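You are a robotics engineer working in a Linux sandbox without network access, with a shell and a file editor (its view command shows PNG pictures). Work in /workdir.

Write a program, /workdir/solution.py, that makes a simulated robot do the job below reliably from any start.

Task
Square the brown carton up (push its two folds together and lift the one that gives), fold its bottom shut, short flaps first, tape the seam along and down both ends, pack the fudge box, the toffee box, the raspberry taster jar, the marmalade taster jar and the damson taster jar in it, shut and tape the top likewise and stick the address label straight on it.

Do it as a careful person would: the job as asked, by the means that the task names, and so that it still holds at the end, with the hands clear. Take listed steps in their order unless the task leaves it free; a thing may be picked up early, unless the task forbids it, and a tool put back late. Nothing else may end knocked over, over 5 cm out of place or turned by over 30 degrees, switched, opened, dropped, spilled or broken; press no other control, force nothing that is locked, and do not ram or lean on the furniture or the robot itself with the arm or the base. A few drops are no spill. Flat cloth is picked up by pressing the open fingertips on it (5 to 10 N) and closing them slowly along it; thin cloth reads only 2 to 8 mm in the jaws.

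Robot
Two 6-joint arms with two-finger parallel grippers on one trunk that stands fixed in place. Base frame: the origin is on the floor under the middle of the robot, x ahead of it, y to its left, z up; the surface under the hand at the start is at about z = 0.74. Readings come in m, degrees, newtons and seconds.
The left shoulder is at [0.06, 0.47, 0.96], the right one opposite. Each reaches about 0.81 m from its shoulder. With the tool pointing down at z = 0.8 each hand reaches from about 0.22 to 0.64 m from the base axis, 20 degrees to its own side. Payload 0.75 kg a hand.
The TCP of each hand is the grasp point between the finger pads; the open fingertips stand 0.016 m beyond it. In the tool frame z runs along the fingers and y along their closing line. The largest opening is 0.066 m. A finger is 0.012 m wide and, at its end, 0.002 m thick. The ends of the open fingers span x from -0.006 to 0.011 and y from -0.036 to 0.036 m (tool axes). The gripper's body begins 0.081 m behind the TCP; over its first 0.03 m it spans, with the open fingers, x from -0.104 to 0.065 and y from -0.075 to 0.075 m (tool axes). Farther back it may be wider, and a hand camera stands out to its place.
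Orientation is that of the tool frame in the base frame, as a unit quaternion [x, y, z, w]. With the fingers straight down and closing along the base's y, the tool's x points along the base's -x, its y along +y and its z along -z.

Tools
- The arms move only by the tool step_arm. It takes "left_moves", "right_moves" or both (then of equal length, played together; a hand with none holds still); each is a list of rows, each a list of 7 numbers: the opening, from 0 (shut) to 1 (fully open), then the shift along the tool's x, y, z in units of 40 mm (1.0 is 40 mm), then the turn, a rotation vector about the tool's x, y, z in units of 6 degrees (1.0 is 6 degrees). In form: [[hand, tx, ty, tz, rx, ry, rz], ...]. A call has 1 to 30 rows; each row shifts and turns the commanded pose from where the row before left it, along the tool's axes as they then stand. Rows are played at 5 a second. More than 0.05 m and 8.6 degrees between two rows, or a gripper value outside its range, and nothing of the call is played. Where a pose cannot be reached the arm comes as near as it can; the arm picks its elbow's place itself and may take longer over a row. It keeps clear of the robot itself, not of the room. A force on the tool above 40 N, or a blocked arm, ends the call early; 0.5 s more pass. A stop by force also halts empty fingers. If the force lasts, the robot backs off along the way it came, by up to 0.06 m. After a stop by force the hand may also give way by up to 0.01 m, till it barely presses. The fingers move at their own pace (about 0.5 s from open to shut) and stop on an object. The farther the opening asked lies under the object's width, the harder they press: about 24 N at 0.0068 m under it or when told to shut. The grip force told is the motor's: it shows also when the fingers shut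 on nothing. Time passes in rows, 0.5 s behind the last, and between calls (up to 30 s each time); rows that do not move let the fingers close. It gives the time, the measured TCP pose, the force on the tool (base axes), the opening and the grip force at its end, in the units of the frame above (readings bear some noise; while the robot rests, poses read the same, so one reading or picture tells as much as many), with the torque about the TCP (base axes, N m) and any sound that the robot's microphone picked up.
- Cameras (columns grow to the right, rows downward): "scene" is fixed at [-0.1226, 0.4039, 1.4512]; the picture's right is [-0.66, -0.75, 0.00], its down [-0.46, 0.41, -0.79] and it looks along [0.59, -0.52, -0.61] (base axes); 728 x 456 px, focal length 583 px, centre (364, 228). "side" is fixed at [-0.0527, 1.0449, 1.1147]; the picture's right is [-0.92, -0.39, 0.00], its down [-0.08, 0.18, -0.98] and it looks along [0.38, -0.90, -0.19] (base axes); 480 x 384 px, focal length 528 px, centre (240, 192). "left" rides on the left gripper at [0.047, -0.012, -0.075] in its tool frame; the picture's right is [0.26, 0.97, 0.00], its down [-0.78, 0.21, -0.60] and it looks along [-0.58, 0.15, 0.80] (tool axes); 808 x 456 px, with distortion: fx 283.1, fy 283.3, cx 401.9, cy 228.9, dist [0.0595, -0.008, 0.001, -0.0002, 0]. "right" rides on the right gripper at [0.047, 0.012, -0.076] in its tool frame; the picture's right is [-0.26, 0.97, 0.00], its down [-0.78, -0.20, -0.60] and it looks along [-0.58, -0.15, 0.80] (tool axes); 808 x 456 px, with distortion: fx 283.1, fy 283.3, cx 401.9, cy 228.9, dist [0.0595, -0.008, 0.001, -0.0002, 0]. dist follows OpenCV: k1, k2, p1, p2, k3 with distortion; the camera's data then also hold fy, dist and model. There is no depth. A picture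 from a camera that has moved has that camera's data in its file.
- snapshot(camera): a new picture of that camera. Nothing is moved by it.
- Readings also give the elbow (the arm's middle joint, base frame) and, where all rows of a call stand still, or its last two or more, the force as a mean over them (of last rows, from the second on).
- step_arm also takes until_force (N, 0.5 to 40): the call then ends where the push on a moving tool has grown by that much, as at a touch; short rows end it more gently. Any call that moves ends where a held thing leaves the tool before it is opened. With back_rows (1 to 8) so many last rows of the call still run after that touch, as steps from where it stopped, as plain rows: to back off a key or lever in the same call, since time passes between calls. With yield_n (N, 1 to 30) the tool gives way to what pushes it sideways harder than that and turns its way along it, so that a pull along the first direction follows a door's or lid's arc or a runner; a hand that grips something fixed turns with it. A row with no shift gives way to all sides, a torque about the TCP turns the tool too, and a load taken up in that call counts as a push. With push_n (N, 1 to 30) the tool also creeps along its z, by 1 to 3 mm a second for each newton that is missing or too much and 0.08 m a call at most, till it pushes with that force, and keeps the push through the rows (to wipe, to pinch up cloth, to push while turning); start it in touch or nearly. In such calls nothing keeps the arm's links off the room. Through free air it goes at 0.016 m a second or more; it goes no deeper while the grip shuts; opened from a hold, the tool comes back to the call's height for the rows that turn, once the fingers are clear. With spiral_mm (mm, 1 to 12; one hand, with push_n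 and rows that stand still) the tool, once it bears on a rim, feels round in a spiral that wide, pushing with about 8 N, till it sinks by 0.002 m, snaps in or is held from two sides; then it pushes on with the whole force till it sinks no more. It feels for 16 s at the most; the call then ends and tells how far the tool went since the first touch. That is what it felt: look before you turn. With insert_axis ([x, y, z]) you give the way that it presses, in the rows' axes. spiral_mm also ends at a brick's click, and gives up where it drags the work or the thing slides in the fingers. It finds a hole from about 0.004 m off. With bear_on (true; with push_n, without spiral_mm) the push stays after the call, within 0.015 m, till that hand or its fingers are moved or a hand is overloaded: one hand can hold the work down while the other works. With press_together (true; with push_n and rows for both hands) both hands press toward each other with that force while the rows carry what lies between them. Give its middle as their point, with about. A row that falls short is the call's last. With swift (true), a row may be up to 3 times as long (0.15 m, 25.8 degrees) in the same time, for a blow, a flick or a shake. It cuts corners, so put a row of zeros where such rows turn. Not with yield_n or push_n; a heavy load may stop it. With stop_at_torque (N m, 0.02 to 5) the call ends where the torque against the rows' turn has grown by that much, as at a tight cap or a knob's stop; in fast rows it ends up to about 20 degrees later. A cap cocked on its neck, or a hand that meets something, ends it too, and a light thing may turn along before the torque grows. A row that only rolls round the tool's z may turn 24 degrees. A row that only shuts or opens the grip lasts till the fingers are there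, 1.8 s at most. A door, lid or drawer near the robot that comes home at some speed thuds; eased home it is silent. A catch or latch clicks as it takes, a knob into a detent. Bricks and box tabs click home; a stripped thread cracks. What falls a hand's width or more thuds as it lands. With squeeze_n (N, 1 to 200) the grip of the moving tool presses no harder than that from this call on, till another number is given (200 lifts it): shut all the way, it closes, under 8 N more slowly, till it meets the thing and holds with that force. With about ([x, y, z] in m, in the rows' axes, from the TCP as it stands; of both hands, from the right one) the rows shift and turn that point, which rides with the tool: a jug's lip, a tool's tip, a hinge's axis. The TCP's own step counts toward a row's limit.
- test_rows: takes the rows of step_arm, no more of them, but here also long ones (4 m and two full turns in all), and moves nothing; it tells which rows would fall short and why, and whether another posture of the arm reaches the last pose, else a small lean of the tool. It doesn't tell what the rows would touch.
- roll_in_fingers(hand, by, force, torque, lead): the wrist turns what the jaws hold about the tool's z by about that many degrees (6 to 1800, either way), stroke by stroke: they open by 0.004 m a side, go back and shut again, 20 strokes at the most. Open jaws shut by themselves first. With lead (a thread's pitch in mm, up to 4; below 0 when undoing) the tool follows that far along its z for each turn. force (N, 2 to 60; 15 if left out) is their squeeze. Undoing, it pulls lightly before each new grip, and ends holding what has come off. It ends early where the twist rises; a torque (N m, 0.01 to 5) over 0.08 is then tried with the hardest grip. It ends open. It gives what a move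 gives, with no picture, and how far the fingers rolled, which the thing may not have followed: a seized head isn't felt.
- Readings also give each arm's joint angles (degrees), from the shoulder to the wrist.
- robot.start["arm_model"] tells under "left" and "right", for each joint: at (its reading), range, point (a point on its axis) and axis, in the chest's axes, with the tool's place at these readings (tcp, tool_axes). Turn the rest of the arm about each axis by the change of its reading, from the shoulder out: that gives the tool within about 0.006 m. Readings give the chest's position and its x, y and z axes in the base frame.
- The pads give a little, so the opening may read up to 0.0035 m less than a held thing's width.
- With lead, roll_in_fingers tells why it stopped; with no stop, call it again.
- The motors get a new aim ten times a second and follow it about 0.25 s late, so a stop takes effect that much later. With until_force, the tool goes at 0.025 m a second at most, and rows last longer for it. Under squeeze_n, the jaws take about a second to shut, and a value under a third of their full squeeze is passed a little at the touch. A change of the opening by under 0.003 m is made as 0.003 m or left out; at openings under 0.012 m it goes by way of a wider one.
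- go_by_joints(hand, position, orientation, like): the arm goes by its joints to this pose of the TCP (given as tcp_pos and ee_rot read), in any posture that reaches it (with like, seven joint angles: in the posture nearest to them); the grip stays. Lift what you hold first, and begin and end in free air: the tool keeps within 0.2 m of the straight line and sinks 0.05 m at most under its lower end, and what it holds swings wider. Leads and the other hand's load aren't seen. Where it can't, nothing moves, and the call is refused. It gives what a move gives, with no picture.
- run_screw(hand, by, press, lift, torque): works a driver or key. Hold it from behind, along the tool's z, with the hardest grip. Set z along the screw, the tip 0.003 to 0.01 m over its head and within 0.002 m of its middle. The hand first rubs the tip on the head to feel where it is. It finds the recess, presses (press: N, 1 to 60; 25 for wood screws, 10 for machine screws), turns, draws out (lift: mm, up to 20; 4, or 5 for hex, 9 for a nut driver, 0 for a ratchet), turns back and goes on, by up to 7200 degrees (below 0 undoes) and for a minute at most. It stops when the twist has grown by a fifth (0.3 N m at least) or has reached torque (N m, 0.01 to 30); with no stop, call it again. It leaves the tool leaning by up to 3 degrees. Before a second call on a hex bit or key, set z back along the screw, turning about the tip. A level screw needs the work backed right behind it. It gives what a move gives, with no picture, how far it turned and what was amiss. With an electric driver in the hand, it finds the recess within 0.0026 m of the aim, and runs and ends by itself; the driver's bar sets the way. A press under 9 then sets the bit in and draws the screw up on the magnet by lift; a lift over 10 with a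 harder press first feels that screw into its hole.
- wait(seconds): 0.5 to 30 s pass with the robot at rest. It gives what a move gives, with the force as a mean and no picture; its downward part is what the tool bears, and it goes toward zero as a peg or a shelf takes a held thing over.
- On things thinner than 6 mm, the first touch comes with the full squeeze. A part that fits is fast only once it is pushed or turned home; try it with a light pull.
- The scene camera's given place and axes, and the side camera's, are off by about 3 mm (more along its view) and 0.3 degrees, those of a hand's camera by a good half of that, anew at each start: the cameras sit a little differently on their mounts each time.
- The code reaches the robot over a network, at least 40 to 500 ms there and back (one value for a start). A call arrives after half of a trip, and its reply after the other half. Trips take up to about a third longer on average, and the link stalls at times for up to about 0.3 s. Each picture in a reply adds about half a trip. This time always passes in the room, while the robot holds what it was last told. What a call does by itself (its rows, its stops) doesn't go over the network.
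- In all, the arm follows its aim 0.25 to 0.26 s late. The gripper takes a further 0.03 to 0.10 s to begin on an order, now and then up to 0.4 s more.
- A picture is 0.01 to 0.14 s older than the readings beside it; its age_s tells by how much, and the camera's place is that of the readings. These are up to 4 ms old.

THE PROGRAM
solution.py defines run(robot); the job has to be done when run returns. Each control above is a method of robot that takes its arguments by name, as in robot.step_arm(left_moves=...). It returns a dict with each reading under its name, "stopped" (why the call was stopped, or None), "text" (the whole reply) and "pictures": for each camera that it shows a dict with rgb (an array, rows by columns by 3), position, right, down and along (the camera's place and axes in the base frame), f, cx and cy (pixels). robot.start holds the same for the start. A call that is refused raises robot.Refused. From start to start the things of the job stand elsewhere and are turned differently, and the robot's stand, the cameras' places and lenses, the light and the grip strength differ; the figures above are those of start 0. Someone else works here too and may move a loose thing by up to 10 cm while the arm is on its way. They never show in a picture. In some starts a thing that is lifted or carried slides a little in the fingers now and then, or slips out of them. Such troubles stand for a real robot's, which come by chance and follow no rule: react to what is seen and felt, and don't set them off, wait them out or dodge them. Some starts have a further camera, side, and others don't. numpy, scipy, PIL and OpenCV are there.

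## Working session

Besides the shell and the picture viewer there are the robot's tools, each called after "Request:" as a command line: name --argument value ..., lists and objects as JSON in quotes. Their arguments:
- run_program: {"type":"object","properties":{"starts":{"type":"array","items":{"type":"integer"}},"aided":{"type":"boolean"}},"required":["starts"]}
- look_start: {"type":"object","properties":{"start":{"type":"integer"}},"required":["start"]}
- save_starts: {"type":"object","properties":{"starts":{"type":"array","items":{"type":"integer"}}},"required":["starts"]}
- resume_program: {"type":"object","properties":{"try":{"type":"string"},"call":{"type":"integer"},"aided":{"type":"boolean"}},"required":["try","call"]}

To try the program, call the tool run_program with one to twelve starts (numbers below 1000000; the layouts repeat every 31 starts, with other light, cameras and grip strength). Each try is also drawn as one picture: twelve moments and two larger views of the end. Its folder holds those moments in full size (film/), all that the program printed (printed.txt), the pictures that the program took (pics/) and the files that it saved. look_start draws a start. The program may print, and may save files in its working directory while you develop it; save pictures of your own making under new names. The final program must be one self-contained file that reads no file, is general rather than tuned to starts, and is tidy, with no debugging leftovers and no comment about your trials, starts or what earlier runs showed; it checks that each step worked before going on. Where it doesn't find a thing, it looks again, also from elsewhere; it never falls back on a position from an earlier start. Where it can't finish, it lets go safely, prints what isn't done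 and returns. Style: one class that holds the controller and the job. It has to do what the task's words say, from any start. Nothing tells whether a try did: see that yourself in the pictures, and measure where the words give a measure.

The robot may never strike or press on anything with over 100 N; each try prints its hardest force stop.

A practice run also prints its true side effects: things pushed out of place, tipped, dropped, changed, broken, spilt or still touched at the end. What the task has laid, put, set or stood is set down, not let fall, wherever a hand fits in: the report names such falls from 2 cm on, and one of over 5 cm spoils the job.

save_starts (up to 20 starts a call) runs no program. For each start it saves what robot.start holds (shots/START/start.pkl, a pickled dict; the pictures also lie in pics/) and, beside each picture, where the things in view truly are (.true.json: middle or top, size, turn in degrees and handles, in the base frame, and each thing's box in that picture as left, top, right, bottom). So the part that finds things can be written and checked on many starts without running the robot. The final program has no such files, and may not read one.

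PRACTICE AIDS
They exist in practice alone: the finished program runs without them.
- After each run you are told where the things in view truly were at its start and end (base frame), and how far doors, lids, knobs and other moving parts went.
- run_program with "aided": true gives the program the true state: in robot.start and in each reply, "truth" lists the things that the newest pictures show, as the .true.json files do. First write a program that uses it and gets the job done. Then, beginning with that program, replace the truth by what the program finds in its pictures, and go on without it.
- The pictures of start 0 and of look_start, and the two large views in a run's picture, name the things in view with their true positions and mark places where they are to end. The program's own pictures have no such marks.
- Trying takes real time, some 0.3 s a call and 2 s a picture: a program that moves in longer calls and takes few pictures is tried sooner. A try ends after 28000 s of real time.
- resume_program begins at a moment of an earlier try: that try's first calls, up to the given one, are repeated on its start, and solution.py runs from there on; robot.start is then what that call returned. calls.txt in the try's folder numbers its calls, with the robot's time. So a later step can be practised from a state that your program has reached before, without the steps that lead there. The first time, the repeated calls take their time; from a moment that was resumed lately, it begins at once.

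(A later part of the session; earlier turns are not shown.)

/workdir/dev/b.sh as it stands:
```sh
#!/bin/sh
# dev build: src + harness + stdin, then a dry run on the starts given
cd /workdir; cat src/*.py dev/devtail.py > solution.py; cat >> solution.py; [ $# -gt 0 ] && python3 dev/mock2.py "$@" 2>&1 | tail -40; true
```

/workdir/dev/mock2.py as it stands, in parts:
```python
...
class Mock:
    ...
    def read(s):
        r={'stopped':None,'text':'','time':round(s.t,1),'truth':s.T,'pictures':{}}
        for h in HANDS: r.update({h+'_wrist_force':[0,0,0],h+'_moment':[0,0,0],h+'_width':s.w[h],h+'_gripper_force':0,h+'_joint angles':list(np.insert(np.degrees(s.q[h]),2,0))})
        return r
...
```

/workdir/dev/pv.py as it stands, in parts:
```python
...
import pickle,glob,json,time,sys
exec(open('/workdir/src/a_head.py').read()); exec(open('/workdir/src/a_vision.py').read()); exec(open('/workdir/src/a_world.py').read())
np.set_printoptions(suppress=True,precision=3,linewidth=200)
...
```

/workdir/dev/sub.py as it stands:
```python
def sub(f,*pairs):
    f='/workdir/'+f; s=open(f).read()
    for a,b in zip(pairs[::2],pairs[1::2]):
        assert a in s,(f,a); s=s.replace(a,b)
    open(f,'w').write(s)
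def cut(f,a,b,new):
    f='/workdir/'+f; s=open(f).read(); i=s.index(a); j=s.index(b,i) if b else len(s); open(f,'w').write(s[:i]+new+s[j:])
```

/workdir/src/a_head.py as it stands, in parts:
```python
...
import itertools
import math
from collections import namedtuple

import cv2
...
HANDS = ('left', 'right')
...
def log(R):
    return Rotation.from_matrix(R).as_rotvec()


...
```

```bash
cd /workdir && grep -v "find tape\| seat \|gun taken l" runs/088_start203/log.txt | cut -c1-150 | tail -80
```

```text
246 372s drop 0 pitch 0 0
252 385s TRUE dropped ('[453,-291,798]', -40, 90) home [446,-344] 12
252 385s WARN recover gun taken test
261 399s fallen grasp (21, -90) -0.31 [ 0.45 -0.37 -0.81] [ 0.56 -0.58 -0.59] [ 0.472 -0.349  0.824]
266 406s fallen grasp (21, -90) -0.16 [ 0.46 -0.37 -0.81] [ 0.56 -0.58 -0.59] [ 0.472 -0.349  0.824]
275 421s leant l[298,174,1047] b[-2,-1,-6] r[478,-360,808] b[3,1,6] w57.7 | w=87 w=87 c[286,127,866] y-98 t90 
278 424s tipped l[298,174,1048] b[-1,-1,-7] r[441,-317,853] b[1,-1,3] | w=87 w=87 c[286,127,866] y-98 t90 
280 424s TRUE face ('[437,-340,767]', 17, 176) home [446,-344] 12
284 429s fallen grasp (4, 180) 0.02 [ 0.57  0.16 -0.81] [0.58 0.82 0.04] [ 0.375 -0.308  0.822]
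291 440s fallen grasp (4, 180) -0.08 [ 0.2   0.06 -0.98] [0.58 0.82 0.04] [ 0.387 -0.31   0.822]
303 470s leant l[298,174,1050] b[-1,-1,-9] r[397,-292,821] b[0,-5,1] w21.7 | w=87 w=87 c[286,127,866] y-98 t90 
306 474s tipped l[298,174,1050] b[-1,-1,-9] r[357,-347,821] b[-1,-7,-1] | w=87 w=87 c[286,127,866] y-98 t90 
310 479s fallen grasp (21, -90) 0.23 [ 0.  0. -1.] [-0.31  0.61 -0.73] [ 0.483 -0.317  0.827]
316 488s fallen grasp (21, -90) 0.21 [ 0.  0. -1.] [-0.31  0.61 -0.73] [ 0.483 -0.317  0.827]
327 505s leant l[298,174,1050] b[-1,-1,-9] r[477,-309,809] b[2,2,7] w53.9 | w=87 w=87 c[286,127,866] y-98 t90 
330 509s tipped l[298,175,1050] b[-2,-1,-9] r[499,-351,860] b[1,1,7] | w=87 w=87 c[286,127,866] y-98 t90 
360 564s gun down l[298,175,1050] b[-2,-1,-9] r[595,-373,734] b[-3,-3,-6] w21.7 | w=87 w=87 c[286,127,866] y-98 t90 
367 568s TRUE back ('[448,-346,769]', 10, 0) home [446,-344] 12
384 587s drop 1 pitch 0 8
390 599s TRUE dropped ('[449,-293,797]', -36, 90) home [446,-344] 12
390 599s WARN recover gun taken test
399 613s fallen grasp (21, -90) -0.44 [ 0.47 -0.35 -0.81] [ 0.56 -0.58 -0.59] [ 0.472 -0.349  0.824]
404 621s fallen grasp (21, -90) -0.4 [ 0.47 -0.35 -0.81] [ 0.56 -0.58 -0.59] [ 0.472 -0.349  0.824]
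413 635s leant l[297,184,1060] b[-1,-1,-7] r[478,-360,807] b[3,2,8] w57.7 | w=87 w=87 c[285,133,866] y-99 t90 
416 638s tipped l[297,184,1060] b[-1,-1,-7] r[441,-319,853] b[1,1,3] | w=87 w=87 c[285,133,866] y-99 t90 
418 638s TRUE face ('[426,-327,767]', 12, 176) home [446,-344] 12
422 643s fallen grasp (4, 180) 0.02 [ 0.58  0.1  -0.81] [0.58 0.82 0.04] [ 0.375 -0.308  0.822]
427 652s fallen grasp (4, 180) 0.02 [ 0.58  0.12 -0.81] [0.58 0.82 0.04] [ 0.375 -0.308  0.822]
438 684s leant l[297,184,1061] b[0,-2,-8] r[383,-291,820] b[1,-4,2] w21.7 | w=87 w=87 c[285,133,866] y-99 t90 
441 688s tipped l[297,184,1061] b[0,-2,-8] r[344,-346,820] b[0,-6,0] | w=87 w=87 c[285,133,866] y-99 t90 
445 695s fallen grasp (21, -90) 0.05 [ 0.38  0.15 -0.91] [ 0.09  0.74 -0.67] [ 0.477 -0.32   0.827]
451 705s fallen grasp (21, -90) 0.2 [ 0.37  0.16 -0.91] [ 0.09  0.74 -0.67] [ 0.477 -0.32   0.827]
461 721s leant l[297,185,1062] b[-1,-2,-9] r[475,-309,810] b[4,0,7] w53.6 | w=87 w=87 c[285,133,866] y-99 t90 
464 725s tipped l[297,185,1061] b[0,-2,-8] r[470,-360,858] b[2,0,5] | w=87 w=87 c[285,133,866] y-99 t90 
494 769s gun down l[297,185,1061] b[0,-2,-8] r[598,-372,769] b[-3,-4,-4] w21.7 | w=87 w=87 c[285,133,866] y-99 t90 
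501 773s TRUE back ('[450,-344,769]', 9, 0) home [446,-344] 12
518 791s drop 3 pitch -4 0
526 817s TRUE dropped ('[438,-385,821]', 26, 88) home [446,-344] 12
526 817s WARN recover gun taken test
532 824s    ! heard: thud
560 872s gun down l[297,194,1072] b[-1,-2,-7] r[595,-373,724] b[-4,-3,-5] w21.7 | w=87 w=87 c[285,133,866] y-99 t90 
567 876s TRUE back ('[449,-342,769]', 9, 0) home [446,-344] 12
584 896s drop 4 pitch -4 0
593 924s TRUE dropped ('[450,-402,813]', 38, 90) home [446,-344] 12
593 924s WARN recover gun taken test
599 931s    ! heard: thud
629 985s gun down l[297,204,1085] b[-1,-3,-8] r[594,-374,729] b[-3,-2,-4] w21.7 | w=87 w=87 c[285,133,866] y-99 t90 
636 990s TRUE back ('[447,-344,769]', 9, 0) home [446,-344] 12
```

View /workdir/runs/088_start203/film.png

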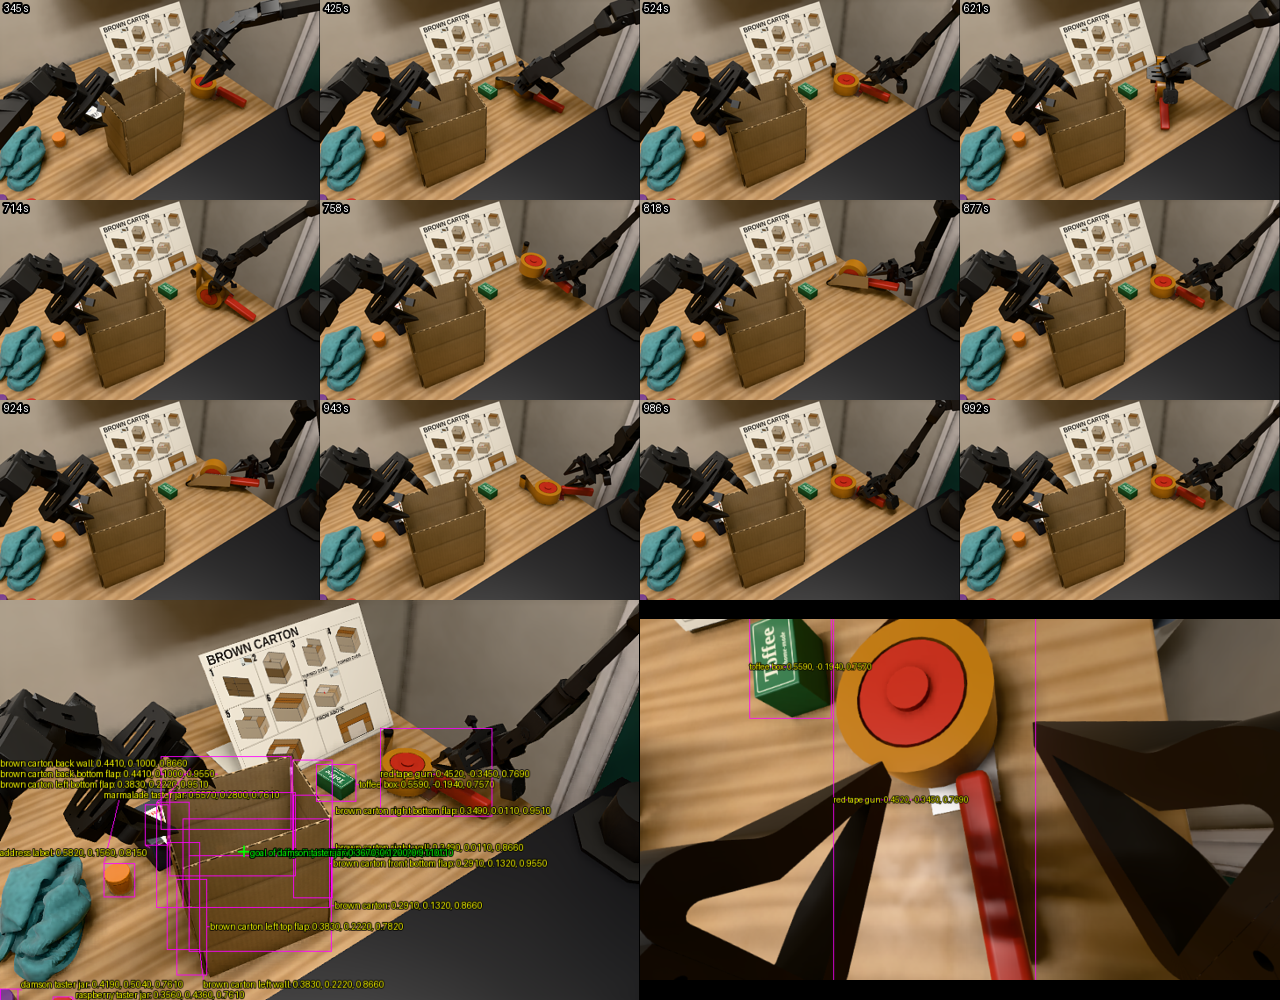

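```bash
cd /workdir && export OMP_NUM_THREADS=1 OPENBLAS_NUM_THREADS=1
cat /tmp/full.py; cat dev/all.sh; sh dev/b.sh < /tmp/full.py; time sh dev/all.sh; cat /tmp/m[01] | grep -c "done 11"; cat /tmp/m[01] | grep -v "done 11" | cut -c1-200
```

```text
def run(robot):
    d=Dev(robot); d.cams={'*':('scene',)}; d.go()
cd /workdir; python3 dev/mock2.py $(seq 0 2 30) > /tmp/m0 2>&1 & python3 dev/mock2.py $(seq 1 2 30) > /tmp/m1 2>&1; wait; cat /tmp/m0 /tmp/m1 | sort -n | cut -c1-330
0 done 11 1022 s DBG touches 0 {'left': (0.6, (0.13, 0)), 'right': (0.6, (-0.13, 0))} DBG touches 0 {'left': (0.6, (0.13, 0)), 'right': (0.6, (-0.13, 0))} swing 0 1 0.75 DBG label [0. 0.] 0.0 carries 3
1 done 11 1069 s DBG touches 0 {'left': (0.6, (0.13, 0)), 'right': (0.6, (-0.13, 0))} DBG drag [0. 0. 0.] DBG drag [0. 0. 0.] dragged fud 2 [62,-7] [55,-14] DBG touches 0 {'left': (0.6, (0.13, 0)), 'right': (0.6, (-0.13, 0))} swing 0 1 0.75 DBG label [0. 0.] 0.0 carries 5
2 done 11 1035 s DBG touches 0 {'left': (0.58, (0.16, 0)), 'right': (0.6, (-0.07, -9))} DBG touches 0 {'left': (0.6, (0.13, 0)), 'right': (0.6, (-0.13, 0))} swing -50 -1 0.2 DBG label [0. 0.] 0.0 carries 4
3 done 11 1064 s DBG touches 0 {'left': (0.6, (0.13, 0)), 'right': (0.6, (-0.13, 0))} DBG drag [0. 0. 0.] DBG drag [0. 0. 0.] dragged fud 2 [63,-8] [55,-16] DBG touches 0 {'left': (0.6, (0.13, 0)), 'right': (0.6, (-0.13, 0))} swing 20 1 0.67 DBG label [0. 0.] 0.0 carries 5
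4 done 11 1032 s DBG touches 0 {'left': (0.6, (0.13, 0)), 'right': (0.6, (-0.13, 0))} DBG touches 0 {'left': (0.6, (0.13, 0)), 'right': (0.6, (-0.13, 0))} swing 0 1 0.75 DBG label [0. 0.] 0.0 carries 3
5 done 11 1042 s DBG touches 0 {'left': (0.6, (0.13, 0)), 'right': (0.6, (-0.13, 0))} DBG touches 0 {'left': (0.6, (0.13, 0)), 'right': (0.6, (-0.13, 0))} swing 0 1 0.67 DBG label [0. 0.] 0.0 carries 4
6 done 11 1073 s DBG touches 0 {'left': (0.6, (0.13, 0)), 'right': (0.6, (-0.13, 0))} DBG touches 0 {'left': (0.6, (0.13, 0)), 'right': (0.6, (-0.13, 0))} DBG nudged 0.03 swing 10 1 0.71 DBG label [0. 0.] 0.0 carries 5
7 done 11 1046 s DBG touches 0 {'left': (0.6, (0.13, 0)), 'right': (0.6, (-0.13, -18))} DBG touches 0 {'left': (0.6, (0.13, 0)), 'right': (0.6, (-0.13, 0))} swing 0 1 0.62 DBG label [0. 0.] 0.0 carries 4
8 done 11 1056 s DBG touches 0 {'left': (0.6, (0.13, 0)), 'right': (0.6, (-0.13, 0))} DBG drag [0. 0. 0.] DBG drag [0. 0. 0.] dragged fud 4 [68,-13] [59,-20] DBG drag [0. 0. 0.] DBG drag [0. 0. 0.] dragged tof 4 [67,-25] [61,-32] DBG touches 0 {'left': (0.6, (0.13, 0)), 'right': (0.6, (-0.13, 0))} swing 20 1 0.67 DBG label [0. 0
9 done 11 1089 s DBG touches 0 {'left': (0.6, (0.13, 0)), 'right': (0.6, (-0.13, -18))} DBG touches 0 {'left': (0.6, (0.13, 0)), 'right': (0.6, (-0.13, 0))} swing 0 1 0.75 DBG label [0. 0.] 0.0 carries 5
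10 done 11 1058 s DBG touches 1.6 {'left': (0.6, (0.13, 0)), 'right': (0.6, (-0.13, -18))} DBG drag [0. 0. 0.] DBG drag [0. 0. 0.] dragged fud 2 [61,-12] [55,-12] DBG touches 0 {'left': (0.6, (0.13, 0)), 'right': (0.6, (-0.13, 0))} swing 0 1 0.75 DBG label [0. 0.] 0.0 carries 4
11 done 11 1113 s DBG touches 1.6 {'left': (0.6, (0.13, 0)), 'right': (0.6, (-0.13, -9))} DBG touches 0 {'left': (0.6, (0.13, 0)), 'right': (0.6, (-0.13, 0))} DBG nudged 0.03 swing -40 -1 0.49 DBG label [0. 0.] 0.0 carries 6
12 done 11 1080 s DBG touches -1 {'left': (0.6, (0.13, 0)), 'right': (0.6, (-0.13, -18))} DBG drag [0. 0. 0.] DBG drag [0. 0. 0.] dragged tof 4 [63,-12] [57,-18] DBG drag [0. 0. 0.] DBG drag [0. 0. 0.] dragged fud 3 [60,8] [59,6] DBG touches 0 {'left': (0.6, (0.13, 0)), 'right': (0.6, (-0.13, 0))} swing 0 1 0.75 DBG label [0. 0.
13 done 11 1093 s DBG touches 0 {'left': (0.6, (0.13, 0)), 'right': (0.6, (-0.13, -18))} DBG drag [0. 0. 0.] DBG drag [0. 0. 0.] dragged fud 3 [61,7] [57,8] DBG touches 0 {'left': (0.6, (0.13, 0)), 'right': (0.6, (-0.13, 0))} swing 0 1 0.75 DBG label [0. 0.] 0.0 carries 5 1/set/l/fudge -1
14 done 11 1060 s DBG touches 1 {'left': (0.6, (0.13, 0)), 'right': (0.6, (-0.13, -9))} DBG drag [0. 0. 0.] DBG drag [0. 0. 0.] dragged fud 4 [69,-17] [59,-20] DBG drag [0. 0. 0.] DBG drag [0. 0. 0.] dragged tof 4 [59,-28] [59,-30] DBG touches 0 {'left': (0.6, (0.13, 0)), 'right': (0.6, (-0.13, 0))} swing 0 1 0.53 DBG label [0. 
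15 done 11 1059 s DBG touches 0 {'left': (0.6, (0.13, 0)), 'right': (0.6, (-0.13, 0))} DBG drag [0. 0. 0.] DBG drag [0. 0. 0.] dragged fud 3 [54,12] [53,14] DBG touches 0 {'left': (0.6, (0.13, 0)), 'right': (0.6, (-0.13, 0))} swing 0 1 0.75 DBG label [0. 0.] 0.0 carries 4
16 done 11 1094 s DBG touches 0 {'left': (0.6, (0.13, 0)), 'right': (0.6, (-0.13, -18))} DBG touches 0 {'left': (0.6, (0.13, 0)), 'right': (0.6, (-0.13, 0))} swing 0 1 0.75 DBG label [0. 0.] 0.0 carries 5
17 done 11 1085 s DBG touches 0 {'left': (0.6, (0.13, 0)), 'right': (0.6, (-0.13, -18))} DBG touches 0 {'left': (0.6, (0.13, 0)), 'right': (0.6, (-0.13, 0))} swing 0 1 0.75 DBG label [0. 0.] 0.0 carries 5
18 done 11 1052 s DBG touches 0 {'left': (0.6, (0.13, 0)), 'right': (0.6, (-0.13, 0))} DBG drag [0. 0. 0.] DBG drag [0. 0. 0.] dragged fud 4 [63,-7] [57,-16] DBG touches 0 {'left': (0.6, (0.13, 0)), 'right': (0.6, (-0.13, 0))} swing -30 -1 0.51 DBG label [0. 0.] 0.0 carries 3
19 done 11 1137 s DBG touches 0 {'left': (0.6, (0.13, 0)), 'right': (0.6, (-0.13, 0))} DBG drag [0. 0. 0.] DBG drag [0. 0. 0.] dragged fud 1 [62,-6] [61,-8] DBG drag [0. 0. 0.] DBG drag [0. 0. 0.] dragged fud 2 [61,-8] [57,-10] DBG touches 0 {'left': (0.6, (0.13, 0)), 'right': (0.6, (-0.13, 0))} swing 0 1 0.75 DBG label [0. 0.] 
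20 done 11 1051 s DBG touches 0 {'left': (0.6, (0.13, 0)), 'right': (0.6, (-0.13, 0))} DBG drag [0. 0. 0.] DBG drag [0. 0. 0.] dragged fud 4 [64,9] [55,16] DBG touches 0 {'left': (0.6, (0.13, 0)), 'right': (0.6, (-0.13, 0))} swing 0 1 0.75 DBG label [0. 0.] 0.0 carries 3
21 done 11 1086 s DBG touches 0 {'left': (0.6, (0.13, 0)), 'right': (0.6, (-0.13, 0))} DBG drag [0. 0. 0.] DBG drag [0. 0. 0.] dragged fud 3 [62,-6] [57,2] DBG touches 0 {'left': (0.6, (0.13, 0)), 'right': (0.6, (-0.13, 0))} swing 0 1 0.75 DBG label [0. 0.] 0.0 carries 5
22 done 11 1030 s DBG touches 0 {'left': (0.6, (0.13, 0)), 'right': (0.6, (-0.13, 0))} DBG touches 0 {'left': (0.6, (0.13, 0)), 'right': (0.6, (-0.13, 0))} swing 0 1 0.75 DBG label [0. 0.] 0.0 carries 3
23 done 11 1022 s DBG touches 0 {'left': (0.6, (0.13, 0)), 'right': (0.6, (-0.13, -9))} DBG drag [0. 0. 0.] DBG drag [0. 0. 0.] dragged fud 4 [62,-7] [57,-20] DBG touches 0 {'left': (0.6, (0.13, 0)), 'right': (0.6, (-0.13, 0))} swing 0 1 0.61 DBG label [0. 0.] 0.0 carries 2
24 done 11 1082 s DBG touches 0 {'left': (0.6, (0.13, 0)), 'right': (0.6, (-0.13, 0))} DBG drag [0. 0. 0.] DBG drag [0. 0. 0.] dragged tof 4 [62,-21] [57,-20] DBG drag [0. 0. 0.] DBG drag [0. 0. 0.] dragged fud 1 [60,4] [55,0] DBG drag [0. 0. 0.] DBG drag [0. 0. 0.] dragged fud 2 [55,0] [55,-8] DBG touches 0 {'left': (0.6, (0.13
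25 done 11 1101 s DBG touches 0 {'left': (0.6, (0.13, 0)), 'right': (0.6, (-0.13, -9))} DBG drag [0. 0. 0.] DBG drag [0. 0. 0.] dragged fud 4 [65,-12] [57,-20] DBG touches 0 {'left': (0.6, (0.13, 0)), 'right': (0.6, (-0.13, 0))} swing -40 -1 0.49 DBG label [0. 0.] 0.0 carries 6
26 done 11 1039 s DBG touches 0 {'left': (0.6, (0.13, 0)), 'right': (0.6, (-0.13, 0))} DBG touches 0 {'left': (0.6, (0.13, 0)), 'right': (0.6, (-0.13, 0))} swing 0 1 0.75 DBG label [0. 0.] 0.0 carries 4
27 done 11 1058 s DBG touches 0 {'left': (0.6, (0.13, 0)), 'right': (0.6, (-0.13, -18))} DBG touches 0 {'left': (0.6, (0.13, 0)), 'right': (0.6, (-0.13, 0))} DBG nudged 0.03 swing -50 -1 0.03 DBG label [0. 0.] 0.0 carries 4
28 done 11 1077 s DBG touches 0 {'left': (0.6, (0.13, 0)), 'right': (0.6, (-0.13, -18))} DBG drag [0. 0. 0.] DBG drag [0. 0. 0.] dragged fud 3 [62,-5] [55,0] DBG touches 0 {'left': (0.6, (0.13, 0)), 'right': (0.6, (-0.13, 0))} swing 0 1 0.75 DBG label [0. 0.] 0.0 carries 5
29 done 11 1063 s DBG touches 0 {'left': (0.6, (0.13, 0)), 'right': (0.6, (-0.13, -9))} DBG touches 0 {'left': (0.6, (0.13, 0)), 'right': (0.6, (-0.13, 0))} swing 0 1 0.71 DBG label [0. 0.] 0.0 carries 5
30 done 11 1070 s DBG touches 0 {'left': (0.6, (0.13, 0)), 'right': (0.6, (-0.13, 0))} DBG drag [0. 0. 0.] DBG drag [0. 0. 0.] dragged fud 2 [59,-6] [55,-12] DBG touches 0 {'left': (0.6, (0.13, 0)), 'right': (0.6, (-0.13, 0))} swing 0 1 0.75 DBG label [0. 0.] 0.0 carries 4
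31
real	2m53.059s
user	5m39.054s
sys	0m0.320s
```

```bash
cd /workdir && export OMP_NUM_THREADS=1 OPENBLAS_NUM_THREADS=1; cat dev/final.sh; sh dev/final.sh; python3 -m pyflakes solution.py 2>&1 | head; wc solution.py; diff bak/final_081.py solution.py | grep -v "^---" | cut -c1-170 | head -230
```

```text
#!/bin/sh
# tidy build: src without the development hooks
cd /workdir; cat src/*.py | grep -v -E '^\s*self\.(mark|note|debug)\(' > solution.py
python3 -m py_compile solution.py && ! grep -n -E 'self\.(mark|note|debug)\(|DBG|open\(' solution.py; wc -l solution.py
2123 solution.py
python3.13: No module named pyflakes
  2123  14745 119458 solution.py
48c48
< ROLLER, HANDLE = np.array([0.141, -0.051, 0.0]), np.array([-0.046, -0.0165, -0.009])
> ROLLER, HANDLE, ROLL = np.array([[0.141, -0.051, 0.0], [-0.046, -0.0165, -0.009], [0.0323, 0.0088, 0.0]])
51a52,57
> # How it may lie after a fall: with its nose raised and rolled from its side by so much, and its middle so high.
> # It is then taken by its roll or by its handle, and let go of when it is raised and rolled as given last.
> Lie = namedtuple('Lie', 'pitch roll height by_roll release')
> ON_SIDE, ON_FACE = Lie(0, 0, 0.029, False, (0, 0)), Lie(4, 180, 0.027, False, (1, -88))
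> LIES = (ON_SIDE, ON_FACE, Lie(7, 90, 0.046, True, (5, 45)), Lie(21, -90, 0.049, True, (15, -45)))
> 
291,292c297,298
<     for x, y, z, radius in model.rings:
<         rows.append([[x + radius * cos(a), y + radius * sin(a), z, -sin(a), cos(a), 0]
>     for centre, R, (radius, _, _) in model.rings:
>         rows.append([[*centre + R @ [cos(a), sin(a), 0] * radius, *R @ [-sin(a), cos(a), 0]]
434,436c440,446
< def raised(model, by):
<     return model._replace(blocks=[block._replace(centre=block.centre + Z * by) for block in model.blocks],
<                           rings=[(x, y, z + by, radius) for x, y, z, radius in model.rings], spots=np.add(model.spots, Z * by))
> def ring(x, y, z, radius):
>     return Block(np.array([x, y, z]), np.eye(3), np.array([radius, radius, 0]))
> 
> 
> def posed(model, shift, R=np.eye(3)):
>     blocks, rings = ([Block(R @ part.centre + shift, R @ part.R, part.half) for part in parts] for parts in model[:2])
>     return model._replace(blocks=blocks, rings=rings, spots=np.reshape(model.spots, (-1, 3)) @ R.T + shift)
441c451
<     return Model((), [(0, 0, top, radius)], [(0.013 * cos(a), 0.013 * sin(a), top) for a in range(0, 360, 60)], colour, 0.17)
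>     return Model((), [ring(0, 0, top, radius)], [(0.013 * cos(a), 0.013 * sin(a), top) for a in range(0, 360, 60)], colour, 0.17)
452c462
<     x, y, top = 0.0323, 0.0088, TABLE + 0.0537
>     (x, y, _), top = ROLL, TABLE + 0.0537
455c465
<     rings = [(x, y, top, 0.0536), (x, y, top, 0.0362), (0.1366, -0.0522, top + 0.001, 0.0105)]
>     rings = [ring(x, y, top, 0.0536), ring(x, y, top, 0.0362), ring(0.1366, -0.0522, top + 0.001, 0.0105)]
458a469,480
> def gun_rolled(pitch, roll):
>     return turn(Y, -pitch) @ turn(X, roll)
> 
> 
> def fallen_model(lie):
>     """The gun when it does not lie on its side: its handle, the roller and both faces of its roll."""
>     handle, roller = slab((-0.156, -0.0275), (-0.0268, -0.0062), (-0.0135, 0.0135)), slab((0.129, 0.144), (-0.06, -0.045), (-0.025, 0.025))
>     spots = [handle.centre + handle.half * (X * t + face) for t in np.linspace(-0.75, 0.75, 6) for face in (Y, -Y, Z, -Z)]
>     model = Model([handle, roller], [ring(*ROLL[:2], z, 0.0536) for z in (-0.0245, 0.0247)], spots, RED, 0.14)
>     return posed(model, Z * (TABLE + lie.height), gun_rolled(lie.pitch, lie.roll))
> 
> 
556a579
>         self.gun_out, self.gun_fallen = False, False        # whether it has yet to be laid back, and to be looked for
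628a652
>         replies = ''
633,637c657,669
<             if self.reading['stopped'] or 'commanded pose is now' in self.reading['text']:
<                 for h in HANDS:
<                     self.command[h], self.lag[h], self.trim[h] = self.joints(h), np.zeros(6), np.zeros(6)
<                     self.aim[h] = Aim(*self.pose(h), self.aim[h].grip)
<                 raise Mishap(self.reading['stopped'] or 'a move fell short')
>             replies += self.reading['text']
>             if self.reading['stopped'] or 'commanded pose is now' in replies:
>                 self.break_off(HANDS, self.reading['stopped'] or 'a move fell short')
>         short = [h for h in HANDS if f'{h} hand out of reach' in replies]
>         if short:
>             self.break_off(short, 'a move fell short')
> 
>     def break_off(self, hands, reason):
>         """The robot has given up the hands' commands and holds them where they are."""
>         for h in hands:
>             self.command[h], self.lag[h], self.trim[h] = self.joints(h), np.zeros(6), np.zeros(6)
>             self.aim[h] = Aim(*self.pose(h), self.aim[h].grip)
>         raise Mishap(reason)
869,870c901
<         rings = [(*self.places[name][0] + turn(Z, self.places[name][1])[:2, :2] @ ring[:2], *ring[2:])
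<                  for name, model in MODELS.items() for ring in model.rings]
>         rings = [moved(circle, *self.places[name]) for name, model in MODELS.items() for circle in model.rings]
971c1002
<         found, _ = self.find(name, [raised(MODELS[name], self.underlay(name, place))], target, yaw if name not in GOODS else 0, TURNS[name], hands, from_here)
>         found, _ = self.find(name, [posed(MODELS[name], Z * self.underlay(name, place))], target, yaw if name not in GOODS else 0, TURNS[name], hands, from_here)
1523c1554
<         model, doubt = raised(MODELS['tape gun'], -GUN_MIDDLE), np.array([5, 0, 1, 100, 5]) * 1e-4
>         model, doubt = posed(MODELS['tape gun'], -Z * GUN_MIDDLE), np.array([5, 0, 1, 100, 5]) * 1e-4
1543a1575,1628
>     def fallen_grasp(self, lie, place, yaw):
>         """The easiest way to take the gun where it has fallen and to bring it down at its own place.
> 
>         Held by its handle, it droops until that meets the hand."""
>         R, origin = turn(Z, yaw) @ gun_rolled(lie.pitch, lie.roll), np.r_[place, TABLE + lie.height]
>         tips = origin + (R @ ROLL + Z * 0.018 if lie.by_roll else R @ (HANDLE * [1.1, 1, 0]) - Z * 0.014)
>         blocks, options = [*self.obstacles('tape gun'), Block(origin + R @ ROLLER, R, np.array([0.015, 0.015, 0.03]))], []
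>         for tilt, heading, askew in itertools.product(range(-36, 37, 12), (0, 180), (0, 20, 40) if lie is ON_FACE else (0,)):
>             aim, home = self.upright_aim(tips, yaw + heading, tilt, 1.0), turn(Z, self.gun_place[1] + askew)
>             droop = 0 if lie.by_roll else GUN_TILT + 10 - math.degrees(math.asin(aim.R[:, 2] @ R[:, 0]))
>             sag, goal = turn(np.cross(Z, R[:, 0]), droop), home @ gun_rolled(*lie.release)
>             swing, hanging = goal @ R.T, (origin + GUN @ R.T - aim.p) @ sag.T
>             foot = np.r_[self.gun_place[0], TABLE + 0.004 - (GUN @ goal[2]).min()] - home[:, 1] * 0.048 * sin(lie.release[1])
>             down = Aim(foot + swing @ (aim.p - origin), swing @ (sag.T if lie is ON_FACE else np.eye(3)) @ aim.R, 0.0)
>             up = 0.05 + max(0.0, TABLE - aim.p[2] - hanging[:, 2].min())
>             way = [aim, shifted(aim, aim.R[:, 2] * -0.07), self.above('right', aim, up), down, self.above('right', down, 0.05 if lie is ON_FACE else up)]
>             ease = min(0.5, self.ease('right', way, blocks), gap(foot + GUN @ goal.T, self.obstacles('table', 'tape gun')).min() / 0.01)
>             options.append((ease - (abs(droop or tilt) + askew) / 300, way, hanging @ aim.R))
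>         return max(options, key=lambda option: option[0])
> 
>     def fetch_gun(self, lie, found):
>         """Brings the fallen gun to its place. From its face it is stood on edge, and from an edge it is let tip onto its side."""
>         for near in (False, True):
>             if near:
>                 found, _ = self.find('tape gun', [found.model], np.r_[found.place, GUN_MIDDLE], found.yaw, 10, ['right'], from_here=True)
>             self.blocks['tape gun'] = [moved(slab((-0.15, 0.15), (-0.04, 0.04), (TABLE, TABLE + 2 * lie.height)), found.place, found.yaw)]
>             ease, (aim, over, lifted, down, aloft), load = self.fallen_grasp(lie, found.place, found.yaw)
>             self.check(ease > -0.5, 'the tape gun cannot be taken where it has fallen')
>             self.travel(right=over)
>             self.settle('right')
>         self.move(0.05, right=aim)
>         self.grip('right', 0)
>         self.check(abs(self.width('right') - (0.052 if lie.by_roll else 0.022)) < 0.009, 'the tape gun is not in the fingers')
>         self.held['right'], self.load['right'] = 'tape gun', load
>         self.move(0.06, right=lifted._replace(grip=0.0))
>         self.travel(right=aloft)
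>         self.move(0.04, hold=1, right=down)
>         self.let_go('right', 1.0)
>         self.record('tape gun', *self.gun_place)
>         self.move(0.08, right=shifted(down, -down.R[:, 2] * 0.07, grip=1.0))
> 
>     def seek_gun(self):
>         """Finds the fallen gun, and sees to it that it lies where it can be taken for use."""
>         models = [MODELS['tape gun'], *map(fallen_model, LIES[1:])]
>         for _ in range(4):
>             found, _ = self.find('tape gun', models, np.r_[self.places['tape gun'][0], GUN_MIDDLE], 0, 180, ['right'])
>             self.record('tape gun', found.place, found.yaw)
>             lie = next(lie for lie, model in zip(LIES, models) if model is found.model)
>             if lie is ON_SIDE and self.ease('right', [self.gun_grasp(found.place, found.yaw)], self.obstacles('table', 'tape gun')) > 0:
>                 self.gun_fallen = False
>                 return
>             self.fetch_gun(lie, found)
>         raise Mishap('the tape gun does not stay on its side')
> 
1544a1630,1631
>         if self.gun_fallen:
>             self.seek_gun()
1559a1647
>         self.gun_out = True
1645a1734
>         self.gun_out = False
1650c1739
<             if self.held['right'] or np.linalg.norm(self.places['tape gun'][0] - self.gun_place[0]) > 0.03:
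>             if self.gun_out:
1938,1939c2027
<             width = GOODS[name].size[1] if name in GOODS else 0.024 if name == 'tape gun' else None
<             if width and abs(self.width(hand) - width) > 0.006:
>             if name in GOODS and abs(self.width(hand) - GOODS[name].size[1]) > 0.006:
1941,1942c2029
<                 place = self.pose(hand)[0] if name in GOODS else self.point(hand, gun_in_hand(self.seat)[1])
<                 self.record(name, place, self.places[name][1])
>                 self.record(name, self.pose(hand)[0], self.places[name][1])
1943a2031,2033
>             if name == 'tape gun' and (self.gun_fallen or abs(self.width(hand) - 0.024) > 0.006):
>                 self.record(name, self.point(hand, self.load[hand].mean(0)), self.places[name][1])
>                 self.held[hand], self.gun_fallen = None, True
1954c2044
<             if name in GOODS and self.in_carton(self.places[name][0]):
>             if self.in_carton(self.places[name][0]):
```

```bash
cd /workdir && grep -l "out of reach" runs/08[01]*/calls.txt runs/07[5-8]*/calls.txt runs/07[5-8]*/log.txt runs/081*/printed.txt 2>/dev/null; grep -h "out of reach" runs/07[5-8]*/log.txt runs/08*/log.txt 2>/dev/null | cut -c1-200 | head -20; head -5 runs/081_start203/calls.txt | cut -c1-200
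```

```text
runs/076_start44/log.txt
471 715s    ! left hand out of reach, approached as far as the arm can: row 3 (row 3: the arm would meet the robot's body; short by 0.006 m and 0.0 degrees)
472 716s    ! left hand out of reach, approached as far as the arm can: row 1 (row 1: the arm would meet the robot's body; short by 0.005 m and 1.0 degrees)
473 717s    ! left hand out of reach, approached as far as the arm can: row 1 (row 1: the arm would meet the robot's body; short by 0.007 m and 1.0 degrees)
69 115s    ! right hand out of reach, approached as far as the arm can: row 7 (row 7: the arm would meet the robot's body; short by 0.004 m and 5.0 degrees)
74 118s    ! right hand out of reach, approached as far as the arm can: row 1 (row 1: the arm would meet the robot's body; short by 0.015 m and 7.0 degrees)
129 210s    ! right hand out of reach, approached as far as the arm can: row 3 (row 3: the arm would meet the robot's body; short by 0.018 m and 0.0 degrees)
136 216s    ! right hand out of reach, approached as far as the arm can: row 2 (row 2: the arm would meet the robot's body; short by 0.018 m and 0.0 degrees)
147 235s    ! right hand out of reach, approached as far as the arm can: row 5 (row 5: the arm would meet the robot's body; short by 0.007 m and 3.0 degrees)
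249 407s    ! right hand out of reach, approached as far as the arm can: row 1 (row 1: the arm can't take that pose from this posture; short by 0.0 m and 3.0 degrees)
1 1.3 s step_arm
2 2.2 s step_arm
3 2.4 s snapshot
4 2.8 s snapshot
5 3.2 s snapshot
```

```bash
cd /workdir && grep -n -B6 -A8 "471 715s" runs/076_start44/log.txt | cut -c1-200; grep -l "out of reach" runs/*/log.txt; sed -n '/    def follow(/,/    def break_off/p' src/b_ctrl.py; cat src/k_main.py | sed -n 1,140p
```

```text
96-452 678s taped l[331,-1,1103] b[0,2,10] r[260,-201,1082] b[3,-1,-1] | bb=90 fb=90 ft=2 lb=90 w=88 rb=90 w=88 c[311,-152,866] y-40 t90 
97-452 678s CK 5
98-452 678s == stage 5 turn_upright
99-457 682s find carton standing moved[1,0] q[0.19 0.   0.86] err[2,1] -1.0
100-463 698s square on l[362,240,877] b[0,2,2] r[363,-61,875] b[-1,0,4] | bb=90 lb=90 w=88 rb=90 w=88 c[237,87,866] y-86 t90 
101-468 702s WARN find carton standing moved[-102,-2] q[0.18 0.   0.73] err[-54,-4] -0.0
102:471 715s    ! left hand out of reach, approached as far as the arm can: row 3 (row 3: the arm would meet the robot's body; short by 0.006 m and 0.0 degrees)
103-472 716s    ! left hand out of reach, approached as far as the arm can: row 1 (row 1: the arm would meet the robot's body; short by 0.005 m and 1.0 degrees)
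104-473 717s    ! left hand out of reach, approached as far as the arm can: row 1 (row 1: the arm would meet the robot's body; short by 0.007 m and 1.0 degrees)
105-476 721s clamped l[262,199,849] b[-10,-1,-3] r[273,-20,850] b[-5,-2,-4] | fb=90 lb=90 w=88 rb=90 w=88 c[241,90,867] y-86 t90 
106-478 724s aloft l[376,156,906] b[-6,-3,-4] r[371,-61,905] b[-1,-2,-3] | fb=90 lb=90 w=88 rb=90 w=88 c[347,51,923] y-91 t91 
107-480 731s rolled l[373,154,909] b[-3,0,-1] r[370,-64,906] b[0,1,2] | fb=90 lb=90 w=88 rb=90 w=88 c[399,47,889] y-91 t90 
108-486 738s down l[371,109,817] b[-1,0,-3] r[375,-109,818] b[-5,0,-4] | fb=90 lb=90 w=88 rb=90 w=88 c[401,4,800] y-89 t90 
109-488 740s upright l[370,144,835] b[0,0,-1] r[372,-146,834] b[-2,1,0] | fb=90 lb=90 w=88 rb=90 w=88 c[401,3,792] y-89 t90 
110-488 740s CK 6
runs/076_start44/log.txt
runs/083_start189/log.txt
runs/083_start203/log.txt
runs/084_start194/log.txt
    def follow(self, paths, **options):
        """Plays a path for each hand given; a stretched arm goes slowly, since its own friction reads as a large force."""
        count = max(map(len, paths.values()))
        paths = {h: path + path[-1:] * (count - len(path)) for h, path in paths.items()}
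        postures = {h: np.array([self.solve(h, aim) for aim in (self.aim[h], *path)]) for h, path in paths.items()}
        rows = {h: self.rows(h, path, postures[h]) for h, path in paths.items()}
        size = np.max([[np.linalg.norm(rows[h][:, 1:4], axis=1) / 1.2, np.linalg.norm(rows[h][:, 4:], axis=1) / 1.4,
                        np.abs(np.diff(q, axis=0)[:, 1:3]).max(1) / np.interp(np.minimum(q[1:], q[:-1])[:, 2], [1.0, 1.4], [0.035, 0.16])]
                       for h, q in postures.items()], axis=(0, 1))
        parts = np.maximum(1, np.ceil(size)).astype(int)
        for h in rows:
            rows[h] = np.array([piece for row, n in zip(rows[h], parts) for piece in self.split(row, n)])
        replies = ''
        for first in range(0, parts.sum(), 30):
            moves = {h + '_moves': r[first:first + 30].tolist() for h, r in rows.items()}
            self.reading = self.robot.step_arm(**moves, **options)
            self.rips += self.reading['text'].partition('heard:')[2].partition('\n')[0].count('rip')
            replies += self.reading['text']
            if self.reading['stopped'] or 'commanded pose is now' in replies:
                self.break_off(HANDS, self.reading['stopped'] or 'a move fell short')
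        short = [h for h in HANDS if f'{h} hand out of reach' in replies]
        if short:
            self.break_off(short, 'a move fell short')

    def break_off(self, hands, reason):

    # ---------------------------------------------------------------- the job

    def recover(self, mishap):
        """Backs the hands off, puts back what they carry and looks for what they have lost."""
        print(f'Mishap: {mishap}.')
        lost = []
        if self.labelled:
            self.held['left'] = None
        for hand, name in self.held.items():
            if name in GOODS and abs(self.width(hand) - GOODS[name].size[1]) > 0.006:
                lost.append(name)
                self.record(name, self.pose(hand)[0], self.places[name][1])
                self.held[hand] = None
            if name == 'tape gun' and (self.gun_fallen or abs(self.width(hand) - 0.024) > 0.006):
                self.record(name, self.point(hand, self.load[hand].mean(0)), self.places[name][1])
                self.held[hand], self.gun_fallen = None, True
            if not self.held[hand]:
                self.let_go(hand, min(1.0, self.aim[hand].grip + 0.3))
            if self.held[hand] != 'flaps':
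                self.back_off(hand)
        for hand, name in self.held.items():
            if name in GOODS:
                self.put(hand, self.taken_from[hand], [shifted(self.taken_from[hand], Z * 0.07)])
        for name in lost:
            with contextlib.suppress(Mishap):
                self.locate(name, *self.free_hands())
            if self.in_carton(self.places[name][0]):
                self.count_packed(name)

    def back_off(self, hand):
        aim = self.aim[hand]._replace(push=(0, 0, 0))
        away = self.gun_axes[:, 0] if self.held[hand] == 'tape gun' else Z
        back = shifted(aim, -aim.R @ away * 0.015)
        way = [back, self.above(hand, back, 0.05)][:1 + (aim.p[2] < 0.97)]
        self.move(0.08, **{hand: [aim, *itertools.takewhile(lambda a: leeway(inverse(hand, a.p, a.R)) > -2, way)]})

    def attempt(self, step, tries=3):
        last = None
        for _ in range(tries):
            try:
                if last:
                    self.recover(last)
                return step()
            except Mishap as mishap:
                last = mishap
        raise last

    def prepare(self):
        self.choose_workplace()
        self.slide_flat()
        self.keep_out = [self.workplace]
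        self.arrange(self.hard_to_pack)
        if any(map(self.hard_to_pack, GOODS)):
            self.keep_out.append(slab((0, 1), (-1, 0), (TABLE, 1)))     # the right hand's side is too crowded
            self.arrange(self.hard_to_pack)

    def square_up(self):
        if not self.opened:
            self.slide_flat()
            self.open_flat()

    def turn_upright(self):
        if self.rim[2] == UPRIGHT:
            return
        self.locate_carton()
        if abs(self.yaw) > 8 or abs(self.rim[1] - self.turning[1]) > 0.02:
            self.square_on()
            self.locate_carton()
            self.check(abs(self.yaw) < 8, 'the carton does not face the hands')
        self.turn_over()

    def pack(self):
        while self.unpacked():
            self.attempt(self.pack_next, 5)

    def withdraw(self):
        self.travel(**{h: self.rest_aim(h) for h in HANDS})

    def give_up(self, mishap):
        """Sets down what the hands hold and takes them clear, as far as they will go."""
        self.held['left'] = None if self.held['left'] == 'flaps' else self.held['left']
        for step in (lambda: self.recover(mishap), lambda: self.held['right'] and self.return_gun(), self.withdraw):
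                step()

    def steps(self):
        return [('finding the things', self.study), ('making room', self.prepare), ('squaring the carton up', self.square_up),
                ('standing it on end', self.stand_up), ('shutting and taping its bottom', self.seal),
                ('turning it upright', self.turn_upright), ('opening its top', self.flare), ('packing', self.pack),
                ('shutting and taping its top', self.seal), ('sticking the label on', self.stick_label),
                ('taking the hands clear', self.withdraw)]

    def work(self):
        steps = self.steps()
        for number, (_, step) in enumerate(steps):
            try:
                self.attempt(step)
            except Exception as mishap:
                self.give_up(mishap)
                self.undone += [task for task, _ in steps[number:]]
                break
        print(f"Not done: {', '.join(self.undone)}." if self.undone else 'The carton is packed, taped and labelled.')


def run(robot):
    Job(robot).work()
```

```bash
cd /workdir && export OMP_NUM_THREADS=1 OPENBLAS_NUM_THREADS=1; head -16 src/a_head.py; python3 - <<'E'
exec(open('dev/sub.py').read())
sub('src/b_ctrl.py',
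"""        short = [h for h in HANDS if f'{h} hand out of reach' in replies]
        if short:
""",
"""        shortfalls = re.findall(r'(left|right) hand out of reach.*?short by ([\\d.]+) m and ([\\d.]+) degrees', replies)
        short = {h for h, way, angle in shortfalls if float(way) > 0.01 or float(angle) > 2}
        if short:
""")
sub('src/a_head.py',"import math\n","import math\nimport re\n")
import re,glob
for f in glob.glob('runs/*/log.txt'):
    for l in open(f):
        if 'out of reach' in l:
            s=re.findall(r'(left|right) hand out of reach.*?short by ([\d.]+) m and ([\d.]+) degrees', l)
            print(f[5:18],s,{h for h,w,a in s if float(w)>0.01 or float(a)>2})
E
grep -n "shortfalls" src/b_ctrl.py; grep -n "\bre\b *[=,]" src/*.py | head; sh dev/b.sh 3 20 < /tmp/full.py | cut -c1-40; sh dev/final.sh; head -22 solution.py; tail -3 solution.py; cp solution.py bak/final_089.py; tar czf bak/src_089.tgz src; free -m | head -2
```

```text
"""Erects a carton, packs it, tapes it shut and labels it with two soft-jointed arms."""
import contextlib
import itertools
import math
from collections import namedtuple

import cv2
import numpy as np
from scipy.optimize import least_squares, minimize
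from scipy.spatial.distance import cdist
from scipy.spatial.transform import Rotation
from scipy.stats import theilslopes

X, Y, Z = np.eye(3)
HANDS = ('left', 'right')
OTHER = {'left': 'right', 'right': 'left'}
083_start203/ [('right', '0.018', '0.0')] {'right'}
083_start203/ [('right', '0.018', '0.0')] {'right'}
083_start203/ [('right', '0.007', '3.0')] {'right'}
076_start44/l [('left', '0.006', '0.0')] set()
076_start44/l [('left', '0.005', '1.0')] set()
076_start44/l [('left', '0.007', '1.0')] set()
084_start194/ [('right', '0.0', '3.0')] {'right'}
083_start189/ [('right', '0.004', '5.0')] {'right'}
083_start189/ [('right', '0.015', '7.0')] {'right'}
105:        shortfalls = re.findall(r'(left|right) hand out of reach.*?short by ([\d.]+) m and ([\d.]+) degrees', replies)
106:        short = {h for h, way, angle in shortfalls if float(way) > 0.01 or float(angle) > 2}
3 done 11 1064 s DBG touches 0 {'left': 
20 done 11 1051 s DBG touches 0 {'left':
2125 solution.py
"""Erects a carton, packs it, tapes it shut and labels it with two soft-jointed arms."""
import contextlib
import itertools
import math
import re
from collections import namedtuple

import cv2
import numpy as np
from scipy.optimize import least_squares, minimize
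from scipy.spatial.distance import cdist
from scipy.spatial.transform import Rotation
from scipy.stats import theilslopes

X, Y, Z = np.eye(3)
HANDS = ('left', 'right')
OTHER = {'left': 'right', 'right': 'left'}
SIDE = {'left': 1.0, 'right': -1.0}         # sign of y on the hand's own side

# The arm: six joints from the shoulder out.
LOW = np.radians([-170, -100, 5, -170, 10, -170])
HIGH = np.radians([170, 66, 170, 170, 123, 170])

def run(robot):
    Job(robot).work()
               total        used        free      shared  buff/cache   available
Mem:            3984         398        3271          13         581        3586
```

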